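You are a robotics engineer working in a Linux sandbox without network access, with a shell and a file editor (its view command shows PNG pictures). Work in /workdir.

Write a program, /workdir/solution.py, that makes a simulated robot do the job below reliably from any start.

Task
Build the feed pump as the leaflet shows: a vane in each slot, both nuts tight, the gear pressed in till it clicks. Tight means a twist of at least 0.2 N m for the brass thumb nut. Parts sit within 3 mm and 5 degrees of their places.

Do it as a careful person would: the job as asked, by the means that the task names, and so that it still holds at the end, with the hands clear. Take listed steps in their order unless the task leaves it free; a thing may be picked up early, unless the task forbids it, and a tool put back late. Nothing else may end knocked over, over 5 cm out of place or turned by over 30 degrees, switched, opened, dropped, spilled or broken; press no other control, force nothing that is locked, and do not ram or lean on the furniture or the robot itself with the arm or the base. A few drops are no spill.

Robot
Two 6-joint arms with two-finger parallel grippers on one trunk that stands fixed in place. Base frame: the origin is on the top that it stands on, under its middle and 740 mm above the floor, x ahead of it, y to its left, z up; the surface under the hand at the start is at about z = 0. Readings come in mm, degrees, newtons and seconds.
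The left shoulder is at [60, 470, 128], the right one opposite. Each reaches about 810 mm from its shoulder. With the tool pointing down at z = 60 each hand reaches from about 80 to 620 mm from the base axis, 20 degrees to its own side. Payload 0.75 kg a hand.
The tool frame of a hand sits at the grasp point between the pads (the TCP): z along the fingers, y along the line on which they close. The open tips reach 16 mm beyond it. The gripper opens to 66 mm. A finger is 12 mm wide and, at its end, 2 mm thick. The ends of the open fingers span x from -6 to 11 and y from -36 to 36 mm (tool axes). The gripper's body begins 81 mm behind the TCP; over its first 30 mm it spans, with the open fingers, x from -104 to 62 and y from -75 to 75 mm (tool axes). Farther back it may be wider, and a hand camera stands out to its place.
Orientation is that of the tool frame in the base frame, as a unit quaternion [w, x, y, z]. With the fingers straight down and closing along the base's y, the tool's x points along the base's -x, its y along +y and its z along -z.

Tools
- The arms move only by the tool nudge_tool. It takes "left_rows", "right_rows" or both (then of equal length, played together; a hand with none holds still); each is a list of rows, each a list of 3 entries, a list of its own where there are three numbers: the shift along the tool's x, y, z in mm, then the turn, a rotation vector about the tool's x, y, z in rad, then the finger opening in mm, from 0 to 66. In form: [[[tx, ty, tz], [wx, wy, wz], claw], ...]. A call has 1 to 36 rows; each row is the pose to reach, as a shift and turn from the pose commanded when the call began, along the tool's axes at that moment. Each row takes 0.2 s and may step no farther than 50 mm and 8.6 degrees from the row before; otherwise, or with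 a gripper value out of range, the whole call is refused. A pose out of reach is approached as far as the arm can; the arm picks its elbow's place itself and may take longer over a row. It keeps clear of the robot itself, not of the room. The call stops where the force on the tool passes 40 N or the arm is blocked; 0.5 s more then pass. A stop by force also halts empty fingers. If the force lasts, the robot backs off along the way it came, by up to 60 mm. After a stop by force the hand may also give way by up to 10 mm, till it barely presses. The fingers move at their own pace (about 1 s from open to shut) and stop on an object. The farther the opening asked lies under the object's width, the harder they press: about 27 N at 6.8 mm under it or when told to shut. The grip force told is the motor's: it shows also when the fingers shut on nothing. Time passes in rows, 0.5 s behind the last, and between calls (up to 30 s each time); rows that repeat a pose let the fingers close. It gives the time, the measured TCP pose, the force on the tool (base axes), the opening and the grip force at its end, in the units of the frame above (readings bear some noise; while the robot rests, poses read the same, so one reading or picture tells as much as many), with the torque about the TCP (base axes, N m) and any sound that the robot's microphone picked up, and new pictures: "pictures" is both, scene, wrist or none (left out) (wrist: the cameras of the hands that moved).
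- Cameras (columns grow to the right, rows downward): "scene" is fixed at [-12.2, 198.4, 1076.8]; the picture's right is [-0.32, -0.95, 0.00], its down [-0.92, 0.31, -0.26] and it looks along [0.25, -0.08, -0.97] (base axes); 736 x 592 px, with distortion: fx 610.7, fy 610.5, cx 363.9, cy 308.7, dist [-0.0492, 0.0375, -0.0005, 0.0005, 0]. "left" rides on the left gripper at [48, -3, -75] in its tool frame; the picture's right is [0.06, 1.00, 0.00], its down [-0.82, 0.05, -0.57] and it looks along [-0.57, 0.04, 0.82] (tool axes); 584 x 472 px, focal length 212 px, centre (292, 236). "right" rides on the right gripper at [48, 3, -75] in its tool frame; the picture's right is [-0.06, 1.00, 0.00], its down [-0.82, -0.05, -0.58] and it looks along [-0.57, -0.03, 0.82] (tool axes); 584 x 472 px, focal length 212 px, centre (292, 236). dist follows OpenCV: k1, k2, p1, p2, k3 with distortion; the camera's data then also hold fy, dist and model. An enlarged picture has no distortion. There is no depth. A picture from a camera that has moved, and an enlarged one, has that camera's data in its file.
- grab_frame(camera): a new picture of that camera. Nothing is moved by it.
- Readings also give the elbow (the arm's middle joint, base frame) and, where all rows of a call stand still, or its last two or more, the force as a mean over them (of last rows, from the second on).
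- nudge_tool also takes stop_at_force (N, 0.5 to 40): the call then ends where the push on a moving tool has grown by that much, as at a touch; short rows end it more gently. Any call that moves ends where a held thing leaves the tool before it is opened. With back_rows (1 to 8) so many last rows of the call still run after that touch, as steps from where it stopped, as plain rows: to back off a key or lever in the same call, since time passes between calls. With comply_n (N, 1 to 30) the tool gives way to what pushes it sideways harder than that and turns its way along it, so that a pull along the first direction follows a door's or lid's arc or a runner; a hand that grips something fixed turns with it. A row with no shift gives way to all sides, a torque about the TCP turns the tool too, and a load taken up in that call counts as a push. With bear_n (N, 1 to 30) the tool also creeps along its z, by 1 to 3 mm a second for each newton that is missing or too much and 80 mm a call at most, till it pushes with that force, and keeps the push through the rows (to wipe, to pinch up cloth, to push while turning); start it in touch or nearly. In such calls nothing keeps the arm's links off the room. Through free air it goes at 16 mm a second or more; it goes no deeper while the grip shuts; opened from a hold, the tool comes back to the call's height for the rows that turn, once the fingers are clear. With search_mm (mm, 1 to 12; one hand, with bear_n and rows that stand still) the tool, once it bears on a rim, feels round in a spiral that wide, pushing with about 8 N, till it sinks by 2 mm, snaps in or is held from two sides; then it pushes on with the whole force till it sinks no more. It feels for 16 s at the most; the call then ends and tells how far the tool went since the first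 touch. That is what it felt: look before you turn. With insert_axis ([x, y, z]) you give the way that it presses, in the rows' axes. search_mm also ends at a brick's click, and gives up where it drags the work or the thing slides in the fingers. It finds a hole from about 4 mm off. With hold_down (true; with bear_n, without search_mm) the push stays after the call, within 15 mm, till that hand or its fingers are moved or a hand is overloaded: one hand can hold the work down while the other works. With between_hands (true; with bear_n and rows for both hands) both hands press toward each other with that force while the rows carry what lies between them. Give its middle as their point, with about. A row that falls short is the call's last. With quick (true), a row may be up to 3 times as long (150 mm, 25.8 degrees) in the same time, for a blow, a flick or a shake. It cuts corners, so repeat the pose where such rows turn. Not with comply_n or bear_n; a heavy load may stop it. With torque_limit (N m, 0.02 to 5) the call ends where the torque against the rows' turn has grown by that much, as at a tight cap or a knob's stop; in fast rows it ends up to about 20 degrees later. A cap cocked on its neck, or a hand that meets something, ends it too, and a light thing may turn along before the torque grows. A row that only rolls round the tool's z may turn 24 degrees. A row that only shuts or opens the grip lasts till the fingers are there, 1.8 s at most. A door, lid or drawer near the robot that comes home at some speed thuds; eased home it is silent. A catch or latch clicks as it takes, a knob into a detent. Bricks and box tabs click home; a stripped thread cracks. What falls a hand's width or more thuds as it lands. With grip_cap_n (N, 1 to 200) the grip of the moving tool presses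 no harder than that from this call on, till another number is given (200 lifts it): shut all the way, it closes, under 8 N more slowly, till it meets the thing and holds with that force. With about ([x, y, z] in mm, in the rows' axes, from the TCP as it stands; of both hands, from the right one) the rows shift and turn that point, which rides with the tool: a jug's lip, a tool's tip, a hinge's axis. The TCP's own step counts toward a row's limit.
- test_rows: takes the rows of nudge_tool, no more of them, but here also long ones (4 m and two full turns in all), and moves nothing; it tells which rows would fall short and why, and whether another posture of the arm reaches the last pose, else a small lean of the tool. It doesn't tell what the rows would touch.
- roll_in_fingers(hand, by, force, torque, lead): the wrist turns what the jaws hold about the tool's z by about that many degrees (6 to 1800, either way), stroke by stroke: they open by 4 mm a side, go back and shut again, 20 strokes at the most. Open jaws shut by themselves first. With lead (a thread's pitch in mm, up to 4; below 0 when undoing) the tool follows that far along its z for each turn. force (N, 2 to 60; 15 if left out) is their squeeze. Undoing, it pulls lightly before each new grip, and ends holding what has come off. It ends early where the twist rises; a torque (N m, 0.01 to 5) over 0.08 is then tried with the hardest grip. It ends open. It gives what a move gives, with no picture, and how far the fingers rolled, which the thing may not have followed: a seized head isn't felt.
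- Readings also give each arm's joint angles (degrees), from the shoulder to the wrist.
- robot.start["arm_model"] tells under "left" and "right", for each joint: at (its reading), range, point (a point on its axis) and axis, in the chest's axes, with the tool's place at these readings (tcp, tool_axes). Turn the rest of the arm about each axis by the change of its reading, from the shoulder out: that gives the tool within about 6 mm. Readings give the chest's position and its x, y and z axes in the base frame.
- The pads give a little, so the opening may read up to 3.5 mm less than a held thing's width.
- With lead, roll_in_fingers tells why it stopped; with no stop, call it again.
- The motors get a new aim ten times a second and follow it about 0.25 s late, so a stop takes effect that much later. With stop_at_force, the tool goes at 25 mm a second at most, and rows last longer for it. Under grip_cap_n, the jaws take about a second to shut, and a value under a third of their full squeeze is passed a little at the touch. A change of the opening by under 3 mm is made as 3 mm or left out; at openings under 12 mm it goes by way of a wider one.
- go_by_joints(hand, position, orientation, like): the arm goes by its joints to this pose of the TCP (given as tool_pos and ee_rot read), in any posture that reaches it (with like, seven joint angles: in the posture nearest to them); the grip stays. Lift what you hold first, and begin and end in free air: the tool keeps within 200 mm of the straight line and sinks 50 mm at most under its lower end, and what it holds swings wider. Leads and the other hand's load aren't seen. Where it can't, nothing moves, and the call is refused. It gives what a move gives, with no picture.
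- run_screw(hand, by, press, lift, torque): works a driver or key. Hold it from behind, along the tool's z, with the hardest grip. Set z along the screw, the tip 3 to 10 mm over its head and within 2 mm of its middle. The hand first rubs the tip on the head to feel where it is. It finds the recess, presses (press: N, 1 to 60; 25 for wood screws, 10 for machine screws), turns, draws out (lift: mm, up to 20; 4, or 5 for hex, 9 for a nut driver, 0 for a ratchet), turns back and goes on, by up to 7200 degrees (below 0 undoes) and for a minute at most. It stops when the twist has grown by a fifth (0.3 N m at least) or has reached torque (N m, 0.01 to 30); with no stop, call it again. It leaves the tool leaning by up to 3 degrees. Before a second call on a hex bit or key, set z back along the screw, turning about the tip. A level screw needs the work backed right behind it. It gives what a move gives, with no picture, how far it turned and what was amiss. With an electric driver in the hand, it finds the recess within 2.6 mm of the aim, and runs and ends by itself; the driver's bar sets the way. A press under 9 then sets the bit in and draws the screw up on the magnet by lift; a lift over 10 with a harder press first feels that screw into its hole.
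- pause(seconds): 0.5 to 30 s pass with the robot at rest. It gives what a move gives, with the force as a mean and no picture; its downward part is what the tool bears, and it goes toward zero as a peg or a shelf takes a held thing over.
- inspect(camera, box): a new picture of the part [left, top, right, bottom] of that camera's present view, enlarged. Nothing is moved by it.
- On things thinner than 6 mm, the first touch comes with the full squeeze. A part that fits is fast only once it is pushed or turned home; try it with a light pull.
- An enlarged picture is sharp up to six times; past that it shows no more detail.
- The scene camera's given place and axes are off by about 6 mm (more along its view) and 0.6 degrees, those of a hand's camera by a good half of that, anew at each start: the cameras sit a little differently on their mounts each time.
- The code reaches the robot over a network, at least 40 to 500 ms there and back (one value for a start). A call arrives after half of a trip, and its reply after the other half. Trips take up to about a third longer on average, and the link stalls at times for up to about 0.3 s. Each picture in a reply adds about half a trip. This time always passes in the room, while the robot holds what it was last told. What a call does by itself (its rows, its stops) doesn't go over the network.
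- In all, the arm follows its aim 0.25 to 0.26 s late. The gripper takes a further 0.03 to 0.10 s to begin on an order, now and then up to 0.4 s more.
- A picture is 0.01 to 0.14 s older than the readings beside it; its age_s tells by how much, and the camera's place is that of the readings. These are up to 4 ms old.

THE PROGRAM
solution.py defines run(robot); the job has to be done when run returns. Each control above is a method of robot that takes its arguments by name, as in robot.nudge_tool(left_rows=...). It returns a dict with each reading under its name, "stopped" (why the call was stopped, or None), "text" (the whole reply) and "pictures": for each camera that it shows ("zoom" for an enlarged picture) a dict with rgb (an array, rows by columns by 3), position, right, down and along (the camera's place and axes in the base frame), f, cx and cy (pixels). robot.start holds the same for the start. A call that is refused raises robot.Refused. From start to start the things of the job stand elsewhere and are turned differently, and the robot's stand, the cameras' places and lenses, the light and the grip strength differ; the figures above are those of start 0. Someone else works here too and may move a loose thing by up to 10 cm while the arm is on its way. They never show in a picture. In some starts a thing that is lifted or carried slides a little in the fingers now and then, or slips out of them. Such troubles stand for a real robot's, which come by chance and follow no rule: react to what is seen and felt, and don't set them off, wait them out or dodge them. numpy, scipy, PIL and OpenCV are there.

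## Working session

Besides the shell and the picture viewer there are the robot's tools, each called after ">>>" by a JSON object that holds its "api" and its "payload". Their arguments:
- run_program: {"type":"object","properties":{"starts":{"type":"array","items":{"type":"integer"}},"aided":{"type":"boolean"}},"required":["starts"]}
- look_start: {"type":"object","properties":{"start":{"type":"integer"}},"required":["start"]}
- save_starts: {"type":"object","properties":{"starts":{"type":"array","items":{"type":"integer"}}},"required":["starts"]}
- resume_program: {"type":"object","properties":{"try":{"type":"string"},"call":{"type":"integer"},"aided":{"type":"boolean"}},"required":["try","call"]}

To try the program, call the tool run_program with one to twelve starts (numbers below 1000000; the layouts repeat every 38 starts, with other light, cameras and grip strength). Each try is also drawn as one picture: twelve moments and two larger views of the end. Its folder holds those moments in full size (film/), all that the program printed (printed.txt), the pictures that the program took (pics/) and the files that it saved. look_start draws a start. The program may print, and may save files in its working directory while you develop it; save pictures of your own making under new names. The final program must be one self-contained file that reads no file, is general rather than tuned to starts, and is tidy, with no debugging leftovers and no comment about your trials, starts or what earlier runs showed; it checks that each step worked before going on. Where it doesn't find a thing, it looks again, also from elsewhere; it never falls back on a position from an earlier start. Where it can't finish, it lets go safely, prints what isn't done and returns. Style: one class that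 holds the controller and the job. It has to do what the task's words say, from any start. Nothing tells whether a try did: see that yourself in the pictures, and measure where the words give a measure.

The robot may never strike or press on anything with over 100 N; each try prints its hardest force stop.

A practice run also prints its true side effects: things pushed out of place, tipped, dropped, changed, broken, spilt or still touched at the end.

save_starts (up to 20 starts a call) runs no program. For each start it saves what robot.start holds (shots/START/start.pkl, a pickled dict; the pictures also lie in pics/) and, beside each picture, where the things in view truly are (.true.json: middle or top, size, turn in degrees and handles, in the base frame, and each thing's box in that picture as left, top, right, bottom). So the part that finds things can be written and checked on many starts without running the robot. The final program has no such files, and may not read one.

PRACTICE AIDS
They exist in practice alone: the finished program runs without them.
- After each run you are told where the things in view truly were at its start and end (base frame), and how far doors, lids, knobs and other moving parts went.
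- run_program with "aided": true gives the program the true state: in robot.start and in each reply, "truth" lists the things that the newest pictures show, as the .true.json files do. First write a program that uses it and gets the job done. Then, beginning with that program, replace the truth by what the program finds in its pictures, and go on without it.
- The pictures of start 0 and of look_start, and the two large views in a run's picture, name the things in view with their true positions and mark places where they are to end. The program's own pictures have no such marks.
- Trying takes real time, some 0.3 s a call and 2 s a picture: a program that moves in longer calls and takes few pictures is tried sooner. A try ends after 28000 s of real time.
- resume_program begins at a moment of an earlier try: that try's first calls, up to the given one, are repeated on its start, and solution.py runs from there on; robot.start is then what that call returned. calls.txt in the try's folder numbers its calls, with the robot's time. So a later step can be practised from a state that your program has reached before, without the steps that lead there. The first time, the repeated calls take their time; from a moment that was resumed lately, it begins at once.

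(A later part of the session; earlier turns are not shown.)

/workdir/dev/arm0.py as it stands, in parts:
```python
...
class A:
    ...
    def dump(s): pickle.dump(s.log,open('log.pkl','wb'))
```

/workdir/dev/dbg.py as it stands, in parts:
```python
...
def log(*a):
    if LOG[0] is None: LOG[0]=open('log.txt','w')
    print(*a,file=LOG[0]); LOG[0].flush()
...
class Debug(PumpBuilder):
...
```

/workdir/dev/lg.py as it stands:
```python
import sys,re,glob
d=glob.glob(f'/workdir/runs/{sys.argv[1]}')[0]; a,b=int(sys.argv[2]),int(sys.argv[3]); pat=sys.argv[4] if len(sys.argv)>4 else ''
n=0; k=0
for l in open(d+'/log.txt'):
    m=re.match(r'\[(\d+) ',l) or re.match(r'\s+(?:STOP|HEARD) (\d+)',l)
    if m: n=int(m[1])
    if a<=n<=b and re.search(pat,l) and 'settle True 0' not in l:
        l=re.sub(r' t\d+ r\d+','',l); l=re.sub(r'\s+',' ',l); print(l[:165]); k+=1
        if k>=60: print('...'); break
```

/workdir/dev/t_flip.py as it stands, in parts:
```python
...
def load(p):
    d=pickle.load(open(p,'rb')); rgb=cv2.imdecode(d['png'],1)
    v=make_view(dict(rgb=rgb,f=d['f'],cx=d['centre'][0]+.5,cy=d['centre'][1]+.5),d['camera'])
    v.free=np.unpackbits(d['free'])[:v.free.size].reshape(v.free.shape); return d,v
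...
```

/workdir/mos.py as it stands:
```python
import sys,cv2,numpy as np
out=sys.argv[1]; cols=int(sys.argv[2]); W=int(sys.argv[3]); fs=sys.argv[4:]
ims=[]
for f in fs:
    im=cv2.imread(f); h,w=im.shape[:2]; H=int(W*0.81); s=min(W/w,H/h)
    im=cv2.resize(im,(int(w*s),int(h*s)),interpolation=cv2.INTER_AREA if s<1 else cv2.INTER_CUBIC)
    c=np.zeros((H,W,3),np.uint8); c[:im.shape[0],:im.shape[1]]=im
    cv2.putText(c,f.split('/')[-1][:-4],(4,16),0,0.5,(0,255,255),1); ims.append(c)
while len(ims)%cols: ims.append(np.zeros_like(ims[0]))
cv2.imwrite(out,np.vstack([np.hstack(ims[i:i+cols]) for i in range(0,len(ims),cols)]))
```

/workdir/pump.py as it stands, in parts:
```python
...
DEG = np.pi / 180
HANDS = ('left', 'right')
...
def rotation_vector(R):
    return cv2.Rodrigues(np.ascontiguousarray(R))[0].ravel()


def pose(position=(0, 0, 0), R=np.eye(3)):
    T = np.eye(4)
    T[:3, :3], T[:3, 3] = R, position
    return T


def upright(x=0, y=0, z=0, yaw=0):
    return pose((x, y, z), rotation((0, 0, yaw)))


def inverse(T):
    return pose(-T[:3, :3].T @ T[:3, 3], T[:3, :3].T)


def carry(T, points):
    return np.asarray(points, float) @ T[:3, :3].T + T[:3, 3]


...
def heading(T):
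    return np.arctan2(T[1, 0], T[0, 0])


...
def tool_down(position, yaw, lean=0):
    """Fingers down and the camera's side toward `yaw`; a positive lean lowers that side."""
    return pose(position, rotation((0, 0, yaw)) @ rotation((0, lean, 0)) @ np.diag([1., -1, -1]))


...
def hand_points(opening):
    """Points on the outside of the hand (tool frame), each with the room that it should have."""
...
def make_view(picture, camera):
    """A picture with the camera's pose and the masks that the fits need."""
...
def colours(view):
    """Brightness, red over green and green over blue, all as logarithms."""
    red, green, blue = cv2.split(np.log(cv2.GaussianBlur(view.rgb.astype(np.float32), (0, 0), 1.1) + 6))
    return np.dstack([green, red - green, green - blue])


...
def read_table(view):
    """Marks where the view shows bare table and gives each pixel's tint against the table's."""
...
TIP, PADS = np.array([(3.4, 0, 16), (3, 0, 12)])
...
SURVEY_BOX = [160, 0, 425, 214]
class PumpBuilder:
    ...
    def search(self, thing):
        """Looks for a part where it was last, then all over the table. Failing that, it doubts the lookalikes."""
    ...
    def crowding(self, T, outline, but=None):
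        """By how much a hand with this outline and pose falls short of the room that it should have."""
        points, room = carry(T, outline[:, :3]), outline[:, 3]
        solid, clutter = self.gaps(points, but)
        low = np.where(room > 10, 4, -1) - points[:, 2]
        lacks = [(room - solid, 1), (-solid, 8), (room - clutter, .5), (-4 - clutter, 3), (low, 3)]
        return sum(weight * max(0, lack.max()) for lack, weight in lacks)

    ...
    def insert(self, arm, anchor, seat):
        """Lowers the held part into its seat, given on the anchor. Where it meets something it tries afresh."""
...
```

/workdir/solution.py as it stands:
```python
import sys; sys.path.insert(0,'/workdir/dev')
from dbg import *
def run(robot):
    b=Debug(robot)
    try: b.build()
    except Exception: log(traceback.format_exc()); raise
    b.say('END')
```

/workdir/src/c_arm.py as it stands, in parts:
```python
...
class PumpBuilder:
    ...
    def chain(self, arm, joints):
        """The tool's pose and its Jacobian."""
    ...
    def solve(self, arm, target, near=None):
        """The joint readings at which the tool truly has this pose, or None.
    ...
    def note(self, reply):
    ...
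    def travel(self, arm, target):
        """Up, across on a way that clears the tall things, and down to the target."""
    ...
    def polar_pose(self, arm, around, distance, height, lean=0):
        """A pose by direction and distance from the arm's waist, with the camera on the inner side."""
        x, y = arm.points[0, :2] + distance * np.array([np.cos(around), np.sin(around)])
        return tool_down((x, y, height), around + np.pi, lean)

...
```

```bash
cd /workdir && grep -E "finds r" runs/058_start274/log.txt | cut -c1-200 | head -40; python dev/lg.py 058_start274 40 75 | cut -c1-220
```

```text
[45 t74 r105] finds r #42 []
[47 t78 r109] finds r #43 []
[49 t81 r111] finds r #44 []
[51 t84 r114] finds r #45 []
[53 t88 r117] finds r #46 ['nut 0.68', 'gear 0.53']
[57 t92 r122] finds r #49 []
[59 t96 r126] finds r #51 []
[61 t100 r129] finds r #53 []
[63 t105 r133] finds r #54 []
[92 t161 r174] finds r #74 []
[94 t165 r176] finds r #75 []
[96 t168 r178] finds r #77 []
[98 t172 r180] finds r #78 []
[100 t175 r183] finds r #79 []
[102 t178 r186] finds r #80 []
[104 t182 r189] finds r #82 []
[106 t186 r192] finds r #84 []
[132 t238 r229] finds r #103 []
[134 t242 r232] finds r #104 []
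[136 t246 r234] finds r #105 []
[138 t249 r236] finds r #106 []
[140 t252 r239] finds r #107 []
[142 t255 r241] finds r #108 []
[144 t259 r243] finds r #109 []
[146 t262 r246] finds r #111 []
[148 t267 r250] finds r #112 []
[265 t487 r405] finds r #164 []
[271 t508 r415] finds r #167 []
[277 t528 r425] finds r #170 []
[283 t546 r435] finds r #172 []
[289 t565 r447] finds r #176 []
[297 t587 r458] finds r #179 []
[299 t590 r460] finds r #180 []
[305 t604 r468] finds r #182 []
[307 t607 r470] finds r #183 []
[319 t633 r484] finds r #188 []
[328 t656 r499] finds r #194 []
[336 t679 r511] finds r #199 []
[338 t682 r513] finds r #200 []
[340 t685 r515] finds r #202 []
[41] sight l block True #40 score 0.81 seen 1.00 inn [-0.13 -0.05 -0.18 0.16 -0.16 0.23] at [316. -47.9 -0. -91.3] 
[41] finds l #41 [] 
[44] mount right True [-2.3 0.3 2.1 0.32 0.12 0.33] 
[45] finds r #42 [] 
[47] finds r #43 [] 
[49] finds r #44 [] 
[51] finds r #45 [] 
[53] finds r #46 ['nut 0.68', 'gear 0.53'] 
[54] ident nut -> nut #47 ['nut 0.69/0.60', 'gear 0.27/0.18', 'rotor 0.14/0.10'] seen 1.00 [ 384. -176. -16.] 
[54] enter nut True new [ 0. 0. -15.79 -3.8 -1.8 -0.06] 
[55] ident gear -> gear #48 ['gear 0.56/0.52', 'rotor 0.14/0.12', 'nut 0.11/0.07'] seen 1.00 [ 322. -383. 10.] 
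[55] enter gear True new [ 0. 0. 9.58 0.26 -1.03 0. ] 
[57] finds r #49 [] 
[59] sight r block True #50 score 0.74 seen 1.00 inn [-5.38 15.73 -5.96 -0.06 -0.78 4.07] at [317.6 -42.7 -0.1 -90.8] 
[59] finds r #51 [] 
[61] sight r rotor True #52 score 0.70 seen 1.00 inn [2.54 1.68 2.2 2.88 1.12 0.42] at [175.7 19.6 0. -0.3] 
[61] finds r #53 [] 
[63] finds r #54 [] 
[66] finds l #55 [] 
[68] finds l #56 [] 
[70] sight l cover True #57 score 0.78 seen 1.00 inn [ 0.42 -0.4 -0.7 -3.39 -0.62 -0.13] at [ 122.3 217.6 0. -154.1] 
[70] finds l #58 [] 
[72] sight l liner True #59 score 0.74 seen 1.00 inn [-0.53 0.85 1.86 0.98 -0.07 0.24] at [282.8 163.8 0. 117.7] 
[72] finds l #60 [] 
[74] sight l liner True #61 score 0.70 seen 1.00 inn [-0.16 -2.25 -2.29 -2.71 1.06 0.31] at [283.1 163.8 0. 117.7] 
[74] finds l #62 [] 
```

```bash
cd /workdir && R=runs/058_start274; python mos.py /tmp/m.png 3 500 $R/f042_*.jpg $R/f043_*.jpg $R/f044_*.jpg $R/f045_*.jpg $R/f046_*.jpg $R/f220_*.jpg && echo ok
```

```text
ok
```

View /tmp/m.png

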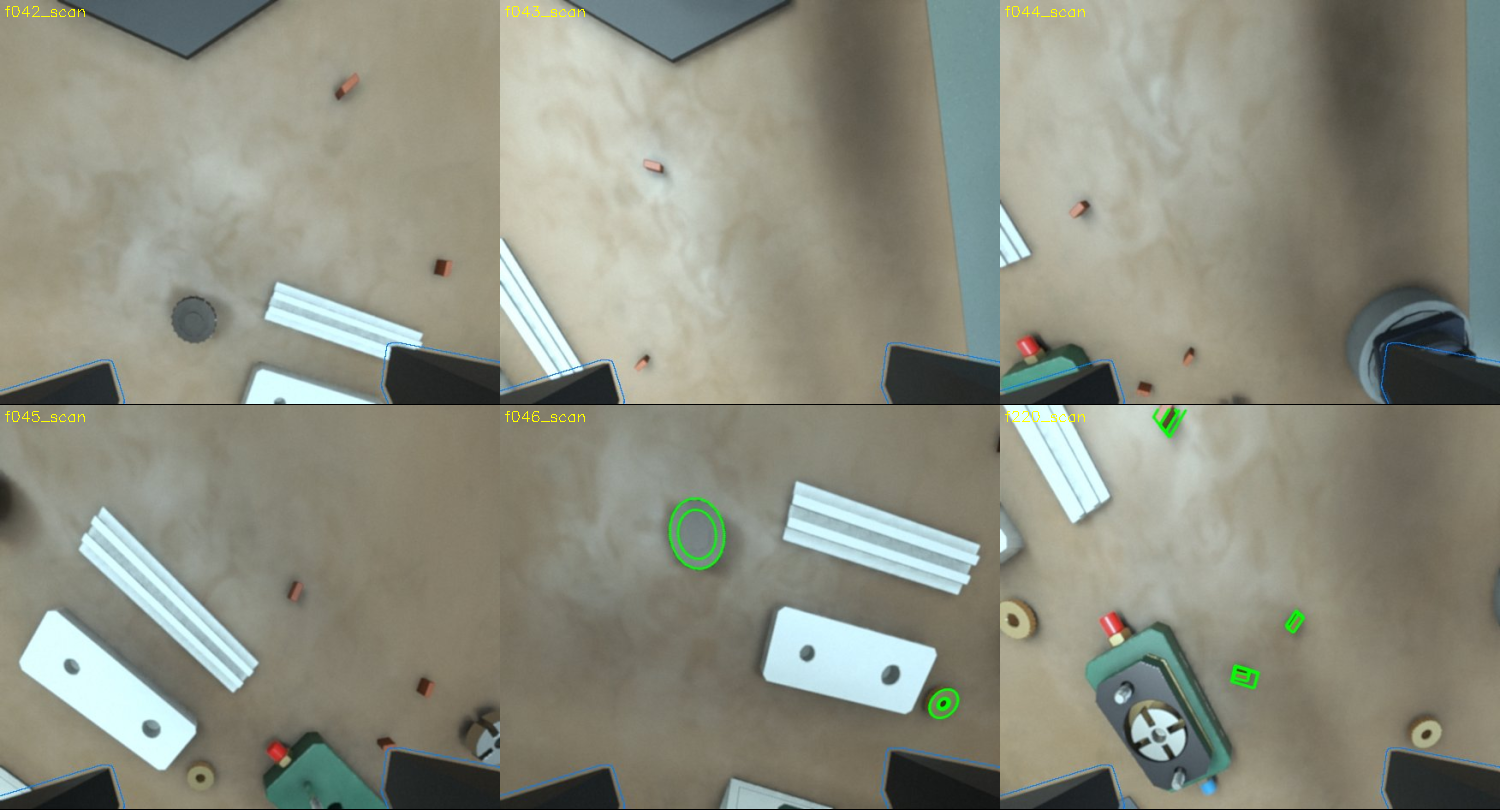

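```bash
cd /workdir && ls runs/058_start274/pics | head -5; ls runs/058_start274/pics | wc -l; cat > /tmp/t.py <<'E'
import sys; sys.path.insert(0,'/workdir')
from pump import *
import glob
np.set_printoptions(precision=3,suppress=True,linewidth=200)
def patches(view):
    colour = colours(view)
    gx, gy = (cv2.Sobel(colour, cv2.CV_32F, *order, scale=1 / 8) * (1, 2, 1) for order in ((1, 0), (0, 1)))
    slope = np.sqrt((gx ** 2 + gy ** 2).sum(2))
    smooth = (slope < .016 + 2.2 * np.median(slope)) & (view.free > 0)
    smooth = cv2.morphologyEx(smooth.astype(np.uint8), cv2.MORPH_OPEN, np.ones((4, 4), np.uint8))
    labels, sizes = cv2.connectedComponentsWithStats(smooth, connectivity=4)[1:3]
    return [(sizes[k,4], np.median(colour[labels == k], axis=0)) for k in 1 + np.argsort(-sizes[1:, 4]) if sizes[k, 4] > 150]
for n in (42,43,44,45,46,49,51,53,54,220,13,37):
    f=glob.glob(f'runs/058_start274/f{n:03d}_*')[0]
    v=make_view(dict(rgb=cv2.imread(f)[...,::-1],f=500,cx=0,cy=0),np.eye(4)); read_table(v)
    print(n,v.bare.mean().round(2),patches(v)[:3])
E
python /tmp/t.py
```

```text
000_left.json
000_left.png
000_right.json
000_right.png
000_scene.json
378
42 0.0 [(np.int32(228928), array([5.091, 0.017, 0.116], dtype=float32)), (np.int32(7186), array([ 4.655, -0.155, -0.064], dtype=float32)), (np.int32(4003), array([ 3.77 , -0.047,  0.024], dtype=float32))]
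43 0.0 [(np.int32(209515), array([5.155, 0.017, 0.116], dtype=float32)), (np.int32(23263), array([ 5.045, -0.226, -0.013], dtype=float32)), (np.int32(8106), array([ 4.893, -0.159, -0.051], dtype=float32))]
44 0.0 [(np.int32(224407), array([5.057, 0.022, 0.123], dtype=float32)), (np.int32(13316), array([ 4.95 , -0.234, -0.021], dtype=float32)), (np.int32(5331), array([ 3.761, -0.088,  0.024], dtype=float32))]
45 0.0 [(np.int32(204821), array([4.916, 0.029, 0.132], dtype=float32)), (np.int32(13285), array([ 5.563, -0.128,  0.   ], dtype=float32)), (np.int32(3993), array([ 4.832, -0.553,  0.106], dtype=float32))]
46 0.75 [(np.int32(207756), array([4.845, 0.034, 0.129], dtype=float32)), (np.int32(13255), array([ 5.509, -0.155, -0.038], dtype=float32)), (np.int32(3832), array([ 3.446, -0.066,  0.033], dtype=float32))]
49 0.65 [(np.int32(179655), array([4.85 , 0.037, 0.133], dtype=float32)), (np.int32(25592), array([ 5.564, -0.13 ,  0.   ], dtype=float32)), (np.int32(9557), array([ 5.278, -0.129, -0.011], dtype=float32))]
51 0.6 [(np.int32(164691), array([4.876, 0.04 , 0.141], dtype=float32)), (np.int32(24445), array([ 5.562, -0.097,  0.   ], dtype=float32)), (np.int32(14350), array([ 4.842, -0.523,  0.1  ], dtype=float32))]
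53 0.01 [(np.int32(197324), array([5.13 , 0.026, 0.121], dtype=float32)), (np.int32(12332), array([ 5.194, -0.55 ,  0.114], dtype=float32)), (np.int32(5012), array([ 3.867, -0.043,  0.022], dtype=float32))]
54 0.5 [(np.int32(138453), array([5.   , 0.035, 0.144], dtype=float32)), (np.int32(31064), array([ 5.561, -0.12 , -0.001], dtype=float32)), (np.int32(14617), array([ 5.045, -0.526,  0.107], dtype=float32))]
220 0.77 [(np.int32(213021), array([4.988, 0.035, 0.134], dtype=float32)), (np.int32(4070), array([ 3.888, -0.086,  0.02 ], dtype=float32)), (np.int32(2302), array([ 5.562, -0.114, -0.001], dtype=float32))]
13 0.75 [(np.int32(203176), array([4.837, 0.182, 0.211], dtype=float32)), (np.int32(14943), array([5.366, 0.   , 0.036], dtype=float32)), (np.int32(2782), array([4.507, 0.047, 0.028], dtype=float32))]
37 0.74 [(np.int32(200531), array([4.998, 0.176, 0.202], dtype=float32)), (np.int32(5654), array([ 5.063, -0.369,  0.184], dtype=float32)), (np.int32(3687), array([3.828, 0.078, 0.091], dtype=float32))]
```

```bash
cd /workdir && ls runs/058_start274/pics | sed -n 1,16p; cat runs/058_start274/pics/$(ls runs/058_start274/pics | grep json | sed -n 6p); cat > /tmp/t.py <<'E'
import sys; sys.path.insert(0,'/workdir')
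from pump import *
import glob,re
np.set_printoptions(precision=3,suppress=True,linewidth=200)
seen={}
for d in sorted(glob.glob('runs/*_start*'))+glob.glob('shots/*'):
    n=int(re.search(r'(\d+)$',d).group(1))
    if n in seen: continue
    try: ims=[cv2.imread(f'{d}/pics/000_{h}.png')[...,::-1] for h in HANDS]
    except Exception: continue
    l,t,r,b=SURVEY_BOX
    seen[n]=[np.median(colours(Record(rgb=im))[t:b,l:r].reshape(-1,3),axis=0) for im in ims]
A=np.array(list(seen.values())).reshape(-1,3); N=np.repeat(list(seen),2)
print(len(A)); print(np.percentile(A,[0,1,5,25,50,75,95,99,100],axis=0)); print(A.std(0), np.corrcoef(A.T))
for k in range(3): o=np.argsort(A[:,k]); print(k,N[o[:5]],N[o[-5:]])
E
python /tmp/t.py
```

```text
000_left.json
000_left.png
000_right.json
000_right.png
000_scene.json
000_scene.png
006_zoom.json
006_zoom.png
007_zoom.json
007_zoom.png
011_zoom.json
011_zoom.png
012_zoom.json
012_zoom.png
015_zoom.json
015_zoom.png
{"position": [229.2, 348.7, 369.0], "right": [0.519, 0.8548, 0.0059], "down": [0.7453, -0.4559, 0.4865], "along": [0.4185, -0.2481, -0.8737], "f": 468.3, "cx": 290.9, "cy": 520.1, "age_s": 0.046}354
[[4.518 0.01  0.107]
 [4.613 0.103 0.12 ]
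 [4.699 0.141 0.153]
 [4.841 0.172 0.186]
 [4.946 0.192 0.213]
 [5.033 0.215 0.236]
 [5.115 0.244 0.275]
 [5.173 0.261 0.302]
 [5.191 0.277 0.324]]
[0.132 0.034 0.038] [[ 1.    -0.19  -0.019]
 [-0.19   1.     0.695]
 [-0.019  0.695  1.   ]]
0 [  7 223 263 221 176] [246  14   9 249  70]
1 [274 240  15 159  32] [127 110  10  21 176]
2 [274 115  40 240 198] [ 70  10  95 113 127]
```

```bash
cd /workdir && python dev/lg.py 058_start264 335 470 | cut -c1-230
```

```text
[337] sight l liner True #152 score 0.71 seen 0.82 inn [-0.19 0.11 -0.59 -0.01 0.26 0.06] at [-0.3 -0.7 36.9 -0.2] 
[337] sight l block True #153 score 0.63 seen 0.66 inn [-0.05 -0.1 -0.11 -0.03 -0.09 0.02] at [ 79.8 140.5 -0. 93.3] 
[338] seated vane True 
[338] CHECKPOINT 10 
[338] STEP fit_part cover 
[338] PLAN cover left cost 10.4 pick 8.7 lean 20 open 66 from [121. 338. -0.] direct 0.0s 
[341] sight l cover True #154 score 0.79 seen 1.00 inn [ 0.26 0.26 -0.44 0.52 0.08 0.09] at [120.7 338.3 -0. -5.9] 
[343] sight l cover True #155 score 0.79 seen 1.00 inn [-0.13 -0.17 -0.01 0.37 0.13 0. ] at [120.6 338.1 -0. -5.9] 
[355] settle False 12 [ 0.11 1.17 -45.51] -> [ -1.13 3.69 -40.14 1.45 0.84 0.14] 
[356] TROUBLE RuntimeError('the fingers did not get hold of the cover') 
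[356] CHECKPOINT 11 
[358] STEP fit_part cover 
[360] finds l #156 ['cover 0.76'] 
[361] ident cover -> cover #157 ['cover 0.82/0.74 c0.73', 'cover 0.70/0.61 c0.03', 'plate 0.65/0.56 c0.07'] seen 1.00 [121. 338. -0.] 
[361] enter cover True new [ 0. 0. -0.2 -0.8 0.22 0. ] 
[361] PLAN cover left cost 4.9 pick 1.7 lean -20 open 66 from [121. 339. -0.] ('spot', array([282., 124., 0.]), np.float64(1.0)) 2.4s 
[363] sight l cover True #158 score 0.73 seen 1.00 inn [-0.36 -0.19 -0.31 0.11 -0.12 -0.03] at [120.8 338.4 -0. -6. ] 
[365] sight l cover True #159 score 0.76 seen 1.00 inn [-0.12 0.26 -0.21 0.04 -0.07 -0.09] at [120.6 338.4 -0. -6. ] 
[377] settle False 12 [ 0.39 1.45 -39.69] -> [ 0.79 3.32 -32.54 0.83 -0.55 0.79] 
[378] TROUBLE RuntimeError('the fingers did not get hold of the cover') 
[378] CHECKPOINT 12 
[380] STEP fit_part cover 
[382] finds l #160 ['cover 0.75'] 
[383] ident cover -> cover #161 ['cover 0.82/0.76 c0.77', 'cover 0.70/0.61 c0.03', 'plate 0.65/0.57 c0.07'] seen 1.00 [121. 338. 0.] 
[383] enter cover True new [ 0. 0. 0.05 -0.84 0.21 0. ] 
[383] PLAN cover left cost 7.8 pick 3.4 lean -35 open 66 from [121. 339. 0.] ('spot', array([282., 124., 0.]), np.float64(1.0)) 1.1s 
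[385] sight l cover True #162 score 0.76 seen 1.00 inn [-0.6 -0.06 -0.12 0.41 0.31 -0.1 ] at [120.6 338.5 -0. -6.1] 
[387] sight l cover True #163 score 0.74 seen 1.00 inn [ 0.1 -0.08 -0.18 0.17 0.19 0.02] at [120.7 338.4 -0. -6.1] 
[389] lower False 2 15.3 -> [ -0.7 -0.2 -13.1] [0.2, -0.5, 1.7] 
[390] TROUBLE RuntimeError('the fingers did not get hold of the cover') 
[390] CHECKPOINT 13 
[392] STEP fit_part cover 
[394] finds l #164 ['cover 0.75'] 
[395] ident cover -> cover #165 ['cover 0.83/0.76 c0.78', 'cover 0.71/0.61 c0.05', 'plate 0.66/0.57 c0.07'] seen 1.00 [121. 338. 0.] 
[395] enter cover True new [ 0. 0. 0.25 -1.13 0.19 0. ] 
[395] PLAN cover left cost 8.1 pick 4.5 lean 35 open 66 from [121. 338. 0.] ('spot', array([282., 124., 0.]), np.float64(1.0)) 1.3s 
[397] sight l cover True #166 score 0.78 seen 0.85 inn [-0.82 0.09 -0.29 0.26 0.28 0.21] at [120.6 338.3 -0. -5.9] 
[399] sight l cover True #167 score 0.77 seen 0.93 inn [-0.11 -0.21 -0.04 0.14 0.19 -0.06] at [120.7 338.2 -0. -5.9] 
[411] settle False 12 [ -1.48 -0.85 -41.14] -> [ -2.53 3.37 -29.05 1.92 0.91 0.72] 
[412] TROUBLE RuntimeError('the fingers did not get hold of the cover') 
[412] CHECKPOINT 14 
[414] STEP fit_part cover 
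[416] finds l #168 ['cover 0.76'] 
[417] ident cover -> cover #169 ['cover 0.79/0.70 c0.72', 'cover 0.68/0.57 c0.03', 'plate 0.63/0.53 c0.07'] seen 1.00 [121. 338. 0.] 
[417] enter cover True new [ 0. 0. 0.1 -0.76 0.21 0. ] 
[417] PLAN cover left cost 9.9 pick 6.7 lean -20 open 66 from [121. 339. 0.] ('spot', array([282., 124., 0.]), np.float64(1.0)) 1.2s 
[419] sight l cover True #170 score 0.74 seen 1.00 inn [-0.28 -0.06 -0.25 0.17 -0.08 -0.08] at [120.9 338.5 -0. -6.1] 
[421] sight l cover True #171 score 0.78 seen 1.00 inn [-0.19 0.14 0.3 0.19 -0.12 0.02] at [120.8 338.6 0. -6.1] 
[433] settle False 12 [ 0.14 0.69 -38.25] -> [ 1.27 0.59 -36.37 0.18 -0.64 0.26] 
[434] TROUBLE RuntimeError('the fingers did not get hold of the cover') 
[434] CHECKPOINT 15 
[436] STEP fit_part cover 
[438] finds l #172 ['cover 0.76'] 
[439] ident cover -> cover #173 ['cover 0.83/0.75 c0.83', 'cover 0.70/0.60 c0.03', 'plate 0.65/0.55 c0.07'] seen 1.00 [121. 338. 0.] 
[439] enter cover True new [ 0. 0. 0.16 -0.87 0.22 0. ] 
[439] PLAN cover left cost 12.9 pick 8.4 lean -35 open 66 from [121. 339. 0.] ('spot', array([282., 124., 0.]), np.float64(1.0)) 1.2s 
[441] sight l cover True #174 score 0.76 seen 1.00 inn [-0.29 -0.47 -0.1 0.03 0.37 -0.03] at [120.9 338.5 0. -6.1] 
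[443] sight l cover True #175 score 0.75 seen 1.00 inn [ 0.02 -0.05 -0. 0.16 0.22 -0.01] at [121. 338.4 0. -6.1] 
[444] settle True 1 [-1.41 1.29 1.84] -> [-0.3 0.29 1.29 0.03 -0.25 0.22] 
[447] lower True 3 15.4 -> [-1.8 1.9 0.2] [-1.9, 1.0, 3.3] 
...
```

```bash
cd /workdir && cat > /tmp/t2.py <<'E'
import sys; sys.path.insert(0,'/workdir/dev')
from dbg import *
f=open('runs/058_start264/plays.pkl','rb'); P=[]
while True:
    try: P.append(pickle.load(f))
    except EOFError: break
for p in P:
    if 338<=p['n']<=346 or 352<=p['n']<=355 or 361<=p['n']<=367 or 383<=p['n']<=390 or 395<=p['n']<=400 or 417<=p['n']<=423 or 439<=p['n']<=450:
        print(p['n'],p['hand'][0],'aim',(p['aims'][-1]/DEG).round(1),'q',(p['q1']/DEG).round(1),p['pos'],p['f'],p['stop'])
d=pickle.load(open('runs/058_start264/cp_10.pkl','rb'))[3]
print(d['arms'][0].limits/DEG, d['arms'][0].points, d['arms'][0].zero/DEG)
E
python /tmp/t2.py; grep -l "settle False 12" runs/05[3-8]_*/log.txt; grep -h "settle False 12" runs/05[3-8]_*/log.txt | awk '{print}' | cut -c1-140
```

```text
338 l aim [  47.7  -24.2  144.2   13.7   74.8 -146. ] q [  48.2  -23.9  144.3   13.6   74.8 -145.6] [120.9, 334.1, 86.4] [1.3, -0.1, 0.2] None
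341 l aim [  47.5  -16.   149.7   15.    61.5 -149.7] q [  48.2  -23.1  144.9   13.6   73.4 -145.6] [121.3, 333.7, 81.1] [0.5, 1.1, 1.6] None
344 l aim [  47.8  -20.7  147.3   14.1   68.2 -147.3] q [  48.1  -23.1  145.1   13.7   72.8 -145.8] [122.2, 333.0, 80.0] [1.2, -0.6, 0.3] None
346 l aim [  47.7  -20.3  147.7   14.3   67.5 -147.7] q [  47.9  -23.1  145.3   13.8   72.3 -146.3] [122.8, 332.7, 78.9] [0.3, -1.1, 0.4] None
352 l aim [  47.6  -19.5  148.5   14.7   66.  -148.5] q [  47.8  -23.   145.7   14.1   71.5 -146.8] [122.7, 331.8, 76.6] [-0.1, -1.2, 1.3] None
354 l aim [  47.5  -19.2  148.7   14.8   65.5 -148.8] q [  47.8  -23.   145.9   14.3   71.1 -147.1] [122.4, 331.6, 75.8] [-0.7, -0.7, 2.1] None
355 l aim [  47.5  -19.2  148.7   14.8   65.5 -148.8] q [  47.8  -22.9  145.9   14.3   71.1 -147.1] [122.3, 331.7, 75.6] [-0.8, -0.9, 1.2] None
361 l aim [ 45.1 -21.7 143.2  13.3  73.9  31.2] q [ 44.8 -21.5 143.5  13.5  74.1  30.8] [133.1, 334.2, 82.4] [0.4, 0.0, 0.3] None
363 l aim [ 45.3 -13.5 148.3  14.5  61.   28.1] q [ 44.9 -19.7 144.4  13.9  71.7  30.3] [133.2, 332.8, 72.7] [0.1, 0.4, 1.3] None
366 l aim [ 45.3 -17.1 146.7  14.1  66.4  29.3] q [ 44.9 -19.3 144.7  14.   70.9  30.1] [133.2, 332.7, 69.7] [-0.6, 0.6, 1.0] None
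383 l aim [ 37.8 -10.  138.8  17.9  81.7  21.7] q [ 37.7  -9.5 139.1  17.8  81.7  21.4] [136.2, 334.6, 79.1] [0.4, 0.4, -0.1] None
385 l aim [ 37.9  -1.5 142.5  18.8  70.2  18. ] q [ 37.8  -1.2 142.7  18.7  70.   17.5] [137.0, 334.2, 30.2] [0.2, 1.3, 0.5] None
387 l aim [ 37.9  -0.1 142.8  19.1  68.7  17.5] q [ 37.8  -0.7 142.7  18.8  69.4  17.5] [137.3, 333.8, 28.1] [1.0, -0.9, 1.8] None
388 l aim [ 37.9   0.3 142.9  19.1  68.2  17.3] q [ 37.8  -0.7 142.7  18.8  69.4  17.5] [137.1, 333.9, 28.0] [0.2, -0.5, 1.7] None
389 l aim [ 37.9   0.3 142.9  19.1  68.2  17.3] q [ 37.8  -0.7 142.7  18.8  69.4  17.5] [137.0, 334.0, 27.9] [0.8, 0.1, 1.3] None
395 l aim [  39.1  -12.4  139.8   18.6   82.5 -156.8] q [  39.2  -11.7  139.9   18.2   82.7 -156.7] [126.9, 335.5, 84.8] [0.2, 0.0, -1.2] None
397 l aim [  39.2   -3.9  143.9   19.7   70.5 -160.8] q [  39.2  -10.3  140.6   18.3   80.7 -157.5] [127.3, 335.3, 76.4] [0.3, -0.5, 1.8] None
400 l aim [  39.1   -7.6  142.5   19.    75.6 -159.1] q [  39.2  -10.   140.8   18.4   79.9 -158.1] [128.1, 334.5, 73.8] [0.8, -0.3, 2.1] None
417 l aim [ 45.1 -21.7 143.3  13.2  74.   31.2] q [ 45.2 -21.1 143.5  13.1  73.7  31.1] [133.9, 334.0, 81.0] [-1.5, 0.3, -1.5] None
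419 l aim [ 45.2 -13.5 148.4  14.5  61.1  28. ] q [ 45.2 -19.5 144.5  13.5  71.5  30.4] [133.3, 333.6, 71.4] [-0.5, 1.1, 2.4] None
422 l aim [ 45.2 -17.  146.8  14.   66.2  29.1] q [ 45.1 -19.4 144.7  13.8  71.1  30.1] [132.8, 333.1, 70.0] [0.1, -0.1, 1.2] None
439 l aim [ 37.7 -10.  138.9  18.   81.8  21.7] q [ 37.9  -9.5 138.7  18.1  81.6  21.5] [137.4, 332.2, 79.9] [0.1, 0.2, -0.1] None
441 l aim [ 37.8  -1.5 142.5  18.9  70.2  17.9] q [ 37.7  -0.7 142.3  19.   70.   17.7] [138.0, 332.4, 29.7] [1.5, -0.8, -0.4] None
443 l aim [ 37.9  -1.3 142.3  18.8  70.6  18.1] q [ 37.8  -0.7 142.3  18.9  70.3  17.7] [136.9, 333.3, 30.2] [-0.9, 0.3, -0.5] None
444 l aim [ 37.9  -0.3 142.8  19.   68.8  17.5] q [ 37.9   0.1 142.8  19.2  68.6  17. ] [137.3, 332.6, 24.7] [-2.0, 1.2, 0.2] None
445 l aim [ 37.9   0.9 143.1  19.2  67.5  17. ] q [ 37.8   1.3 143.   19.4  67.2  16.8] [137.7, 332.1, 18.8] [0.4, 0.1, -0.1] None
446 l aim [ 37.9   1.7 143.3  19.4  66.5  16.6] q [ 37.9   2.2 143.   19.5  66.3  16.5] [138.3, 331.8, 14.7] [-1.9, 1.0, 3.3] None
447 l aim [ 37.8   1.5 143.5  19.5  66.2  16.5] q [ 37.9   2.2 143.   19.5  66.3  16.4] [138.3, 331.8, 14.7] [2.1, -1.5, 0.8] None
448 l aim [ 37.7   1.5 143.5  19.5  66.2  16.5] q [ 37.9   2.2 143.   19.5  66.3  16.4] [138.2, 331.9, 14.7] [1.2, -1.2, 1.5] None
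449 l aim [ 37.7   1.4 143.6  19.5  66.3  16.5] q [ 37.9   2.2 143.1  19.5  66.3  16.4] [138.1, 331.9, 14.7] [2.1, -0.6, 0.9] None
450 l aim [ 37.7   1.3 143.6  19.5  66.2  16.4] q [ 37.9   2.1 143.1  19.5  66.3  16.4] [138.0, 332.0, 14.7] [0.0, -1.8, 0.3] None
[[-175.  175.]
 [-104.   70.]
 [   2.  178.]
 [-175.  175.]
 [-105.  126.]
 [-175.  175.]] [[ 60.1 469.9  80. ]
 [ 60.1 469.9 128. ]
 [118.7 400.3 420. ]
 [246.2 248.8 448.2]
 [310.  173.1 462.2]
 [309.2 174.  357.5]] [49.91  6.08 75.83 -0.01 98.72 49.78]
runs/053_start226/log.txt
runs/058_start264/log.txt
[369 t704 r534] settle False 12 [ -0.8    0.06 -47.51] -> [ -1.59   4.34 -39.4    1.67   0.64   0.46]
[391 t737 r559] settle False 12 [ -0.17  -2.1  -46.88] -> [  1.11  -1.04 -39.15   0.73   0.2   -0.  ]
[355 t614 r516] settle False 12 [  0.11   1.17 -45.51] -> [ -1.13   3.69 -40.14   1.45   0.84   0.14]
[377 t641 r536] settle False 12 [  0.39   1.45 -39.69] -> [  0.79   3.32 -32.54   0.83  -0.55   0.79]
[411 t691 r570] settle False 12 [ -1.48  -0.85 -41.14] -> [ -2.53   3.37 -29.05   1.92   0.91   0.72]
[433 t717 r589] settle False 12 [  0.14   0.69 -38.25] -> [  1.27   0.59 -36.37   0.18  -0.64   0.26]
```

```bash
cd /workdir && cat > dev/exp_self.py <<'E'
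import sys; sys.path.insert(0,'/workdir/dev')
from dbg import *
def run(robot):
    b=Debug(robot); b.note(b.reply); arm=b.arms[0]; out=[]
    around=-65*DEG
    for yaw in range(-150,151,30):
        T0=b.polar_pose(arm,around,280,150)@upright(yaw=yaw*DEG)
        b.travel(arm,T0)
        back=inverse(b.chain(arm,arm.aim)[0])
        for lean in (-41,-35,-20,0,20,35,46):
            rows=[]; ds=list(range(260,95,-5))
            for d in ds:
                P=b.polar_pose(arm,around,d,2); T=tool_down(P[:3,3],heading(T0),lean*DEG)@pose(-TIP)
                S=back@T; rows.append([S[:3,3].tolist(),rotation_vector(S[:3,:3]).tolist(),66.])
            try: r=robot.test_rows(left_rows=rows); t=r['text']
            except robot.Refused as e: t='refused '+str(e)
            log(yaw,lean,t.replace('\n',' | ')); out.append((yaw,lean,ds,t))
    pickle.dump(out,open('self.pkl','wb'))
E
cp dev/exp_self.py solution.py
```

```text
(no output)
```

>>> {"api": "run_program", "payload": {"starts": [264]}}

```text
start 264: the program ran to its end; ended at 61 s after 91 calls; force stops 0; side effects: none; picture: runs/059_start264/film.png
truly, at the start (base frame, mm): feed pump block middle [81.0, 139.0, 41.0], turned 93.0 degrees; bronze wear plate middle [323.0, 367.0, 15.0], turned -129.0 degrees; pump liner middle [310.0, 100.0, 10.0], turned -67.0 degrees; pump rotor middle [486.0, -195.0, 20.0], turned -21.0 degrees; pump vane middle [233.0, 75.0, 10.0], turned -161.0 degrees; pump vane middle [366.0, 262.0, 10.0], turned 157.0 degrees; pump vane middle [210.0, 123.0, 10.0], turned 134.0 degrees; pump vane middle [297.0, -143.0, 10.0], turned -121.0 degrees; pump cover middle [122.0, 335.0, 5.0], turned -6.0 degrees; brass thumb nut middle [202.0, -69.0, 8.0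], turned 56.0 degrees; brass thumb nut middle [217.0, 215.0, 8.0], turned 148.0 degrees; drive gear middle [141.0, 9.0, 21.0], turned -68.0 degrees; shaft rack middle [370.0, -50.0, 13.0], turned -90.0 degrees; vane rack middle [290.0, -50.0, 6.0], turned -90.0 degrees; plate rest middle [323.0, 367.0, 6.0], turned -129.0 degrees; leaflet middle [609.0, 168.0, 133.0], turned -107.0 degrees
truly, at the end (base frame, mm): feed pump block middle [81.0, 139.0, 41.0], turned 93.0 degrees; bronze wear plate middle [323.0, 367.0, 15.0], turned -129.0 degrees; pump liner middle [310.0, 100.0, 10.0], turned -67.0 degrees; pump rotor middle [486.0, -195.0, 20.0], turned -21.0 degrees; pump vane middle [233.0, 75.0, 10.0], turned -161.0 degrees; pump vane middle [366.0, 262.0, 10.0], turned 157.0 degrees; pump vane middle [210.0, 123.0, 10.0], turned 134.0 degrees; pump vane middle [297.0, -143.0, 10.0], turned -121.0 degrees; pump cover middle [122.0, 335.0, 5.0], turned -6.0 degrees; brass thumb nut middle [202.0, -69.0, 8.0], turned 56.0 degrees; brass thumb nut middle [217.0, 215.0, 8.0], turned 148.0 degrees; drive gear middle [141.0, 9.0, 21.0], turned -68.0 degrees; plate rest middle [323.0, 367.0, 6.0], turned -129.0 degrees; sooty nozzle middle [275.0, -650.0, 121.0], turned -90.0 degrees; scrap tray middle [275.0, -465.0, 13.0], turned -90.0 degrees; vane rack middle [290.0, -50.0, 6.0], turned -90.0 degrees
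```

```bash
cd /workdir && sed -n '4p;18p;19p' runs/059_start264/log.txt | cut -c1-1500
```

```text
-150 0 left hand would fall short: row 23, 24, 25, 26, 27, 28, 29, 30, 31, 32, 33 (row 23: the arm would meet the robot's body; short by 5.0 mm and 0.0 degrees; no clear posture reaches the last pose from here)
-90 0 left hand would fall short: row 20, 21, 22, 23, 24, 25, 26, 27, 28, 29, 30, 31, 32, 33 (row 20: the arm would meet the robot's body; short by 6.0 mm and 0.0 degrees; no clear posture reaches the last pose from here)
-90 20 left hand would fall short: row 19, 20, 21, 22, 23, 24, 25, 26, 27, 28, 29, 30, 31, 32, 33 (row 19: the arm would meet the robot's body; short by 5.0 mm and 0.0 degrees; no clear posture reaches the last pose from here)
```

```bash
cd /workdir && cat > /tmp/t3.py <<'E'
import sys; sys.path.insert(0,'/workdir/dev')
from dbg import *
import re
out=pickle.load(open('runs/059_start264/self.pkl','rb'))
tab={}
for yaw,lean,ds,t in out:
    m=re.search(r'\(row (\d+): ([^;]*); short by ([\d.]+)',t)
    tab[yaw,lean]=(ds[int(m[1])-1]+float(m[3]),m[2]) if m else (0,t[:40])
print(set(v[1] for v in tab.values()))
b=pickle.load(open('runs/058_start264/cp_10.pkl','rb'))[3]
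s=Debug.__new__(Debug); s.__dict__.update(b); arm=s.arms[0]; s.state[:]=0; s.room=None
for t in s.things: t.found=False
for yaw in range(-150,151,30):
    row=[]
    for lean in (-41,-35,-20,0,20,35,46):
        d,why=tab[yaw,lean]
        def T(d):
            P=s.polar_pose(arm,-65*DEG,d,2); return tool_down(P[:3,3],heading(P)+0*yaw*DEG-yaw*DEG,lean*DEG)@pose(-TIP)
        mine=max([x for x in range(80,260,2) if s.solve(arm,T(x)) is None or s.crowding(T(x),hand_points(66))>3]+[0])
        row.append(f'{d:4.0f}{why[14:15]}/{mine:3d}')
    print(f'{yaw:5d}',' '.join(row))
E
python /tmp/t3.py
```

```text
{'every row is in reach', "the arm would meet the robot's body"}
 -150  257m/258  256m/258  242m/204  155m/182  132m/154  120m/186  114m/232
 -120  220m/186  218m/186  200m/184  172m/170  153m/144  144m/120  138m/112
  -90  181m/152  184m/156  183m/160  171m/160  175m/160  176m/158  172m/152
  -60  146m/106  151m/108  162m/140  173m/166  194m/184  201m/186  210m/188
  -30  120m/ 90  125m/ 90  136m/116  160m/148  182m/184  211m/216  227m/258
    0    0n/  0    0n/  0  110m/108  136m/144  199m/198  215m/244  222m/258
   30  112m/ 90  115m/ 90  128m/116  150m/148  194m/184  206m/216  218m/258
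   60  138m/106  142m/108  151m/140  168m/166  193m/184  212m/186  220m/188
   90  171m/152  174m/156  175m/160  171m/160  182m/160  184m/158  182m/152
  120  211m/186  208m/186  196m/184  175m/170  166m/144  155m/120  148m/112
  150  253m/258  250m/258  238m/204  167m/182  141m/154  130m/188  123m/234
```

```bash
cd /workdir && cat >> /tmp/t3.py <<'E'
from scipy.optimize import least_squares
def T(yaw,lean,d):
    P=s.polar_pose(arm,-65*DEG,d,2); return tool_down(P[:3,3],heading(P)-yaw*DEG,lean*DEG)@pose(-TIP)
def dist(p,yaw,lean,d):
    pts=carry(T(yaw,lean,d),[(p[0],y,p[2]) for y in np.linspace(-p[1],p[1],9)])
    return np.linalg.norm(pts[:,:2]-arm.points[0,:2],axis=1).min()-p[3]
keys=[k for k in tab if tab[k][0] and abs(k[0])>=30 and tab[k][0]<235 and not (abs(k[0])==30 and k[1]>0)]
r=least_squares(lambda p:[dist(p,*k,tab[k][0]) for k in keys],[0,70,-90,95],loss='soft_l1',f_scale=3); print(r.x)
for p in (r.x,(0,75,-81,95)):
  for yaw in range(-150,151,30): print(yaw,' '.join(f'{dist(p,yaw,l,tab[yaw,l][0]):5.0f}' if tab[yaw,l][0] else '     ' for l in (-41,-35,-20,0,20,35,46)))
E
python /tmp/t3.py | tail -24
```

```text
  150  253m/258  250m/258  238m/204  167m/182  141m/154  130m/188  123m/234
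[  0.09  36.71 -59.98 149.15]
-150    44    49    50   -12    -9    -2     3
-120    15    15     5   -10   -11    -6    -2
-90     4     5     0   -15    -9    -4    -4
-60     5     5     2    -5     2     1     5
-30     9     8     1    -1    -4     9    14
0               -10   -10    27    25    20
30     1    -2    -7   -11     8     4     5
60    -2    -4    -8   -10     1    12    15
90    -5    -4    -8   -15    -2     4     5
120     6     5     1    -7     1     4     7
150    40    43    46    -0    -0     7    12
-150    70    77    84    36    50    62    71
-120    29    30    22    16    26    39    48
-90    30    29    19     1     9    19    23
-60    53    50    39    22    20    15    18
-30    75    72    59    47    34    38    40
0                51    44    74    67    60
30    68    63    52    38    45    34    31
60    47    43    30    17    19    26    28
90    22    20    11     1    16    26    31
120    20    20    18    19    37    48    56
150    66    71    80    46    57    71    79
```

```bash
cd /workdir && cat > /tmp/t4.py <<'E'
import sys; sys.path.insert(0,'/workdir/dev')
from dbg import *
import glob,re,json
np.set_printoptions(precision=3,suppress=True,linewidth=200)
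D=[]
for d in sorted(glob.glob('runs/05[468]_start*')):
    cps=sorted(glob.glob(d+'/cp_*.pkl'))
    if not cps: continue
    b=pickle.load(open(cps[0],'rb'))[3]
    for h,arm in zip(HANDS,b['arms']):
        if not hasattr(arm,'table_redness'): continue
        im=cv2.imread(f'{d}/pics/000_{h}.png')[...,::-1]; l,t,r,bb=SURVEY_BOX
        c=colours(Record(rgb=im))
        a=np.median(c[t:bb,l:r],axis=(0,1))
        D.append((a@(0,1,-.5)-np.median(arm.table_redness),d,h))
x=np.array([d[0] for d in D]); print(len(x),np.percentile(x,[0,5,25,50,75,95,100])); print(sorted(D)[:3],sorted(D)[-3:])
E
python /tmp/t4.py
```

```text
72 [-0.014 -0.012 -0.005 -0.002  0.002  0.015  0.024]
[(np.float64(-0.014485418796539307), 'runs/054_start231', 'left'), (np.float64(-0.013671159744262695), 'runs/056_start251', 'left'), (np.float64(-0.013591527938842773), 'runs/058_start274', 'right')] [(np.float64(0.0165138840675354), 'runs/056_start242', 'right'), (np.float64(0.02081584930419922), 'runs/054_start237', 'right'), (np.float64(0.02384960651397705), 'runs/056_start244', 'right')]
```

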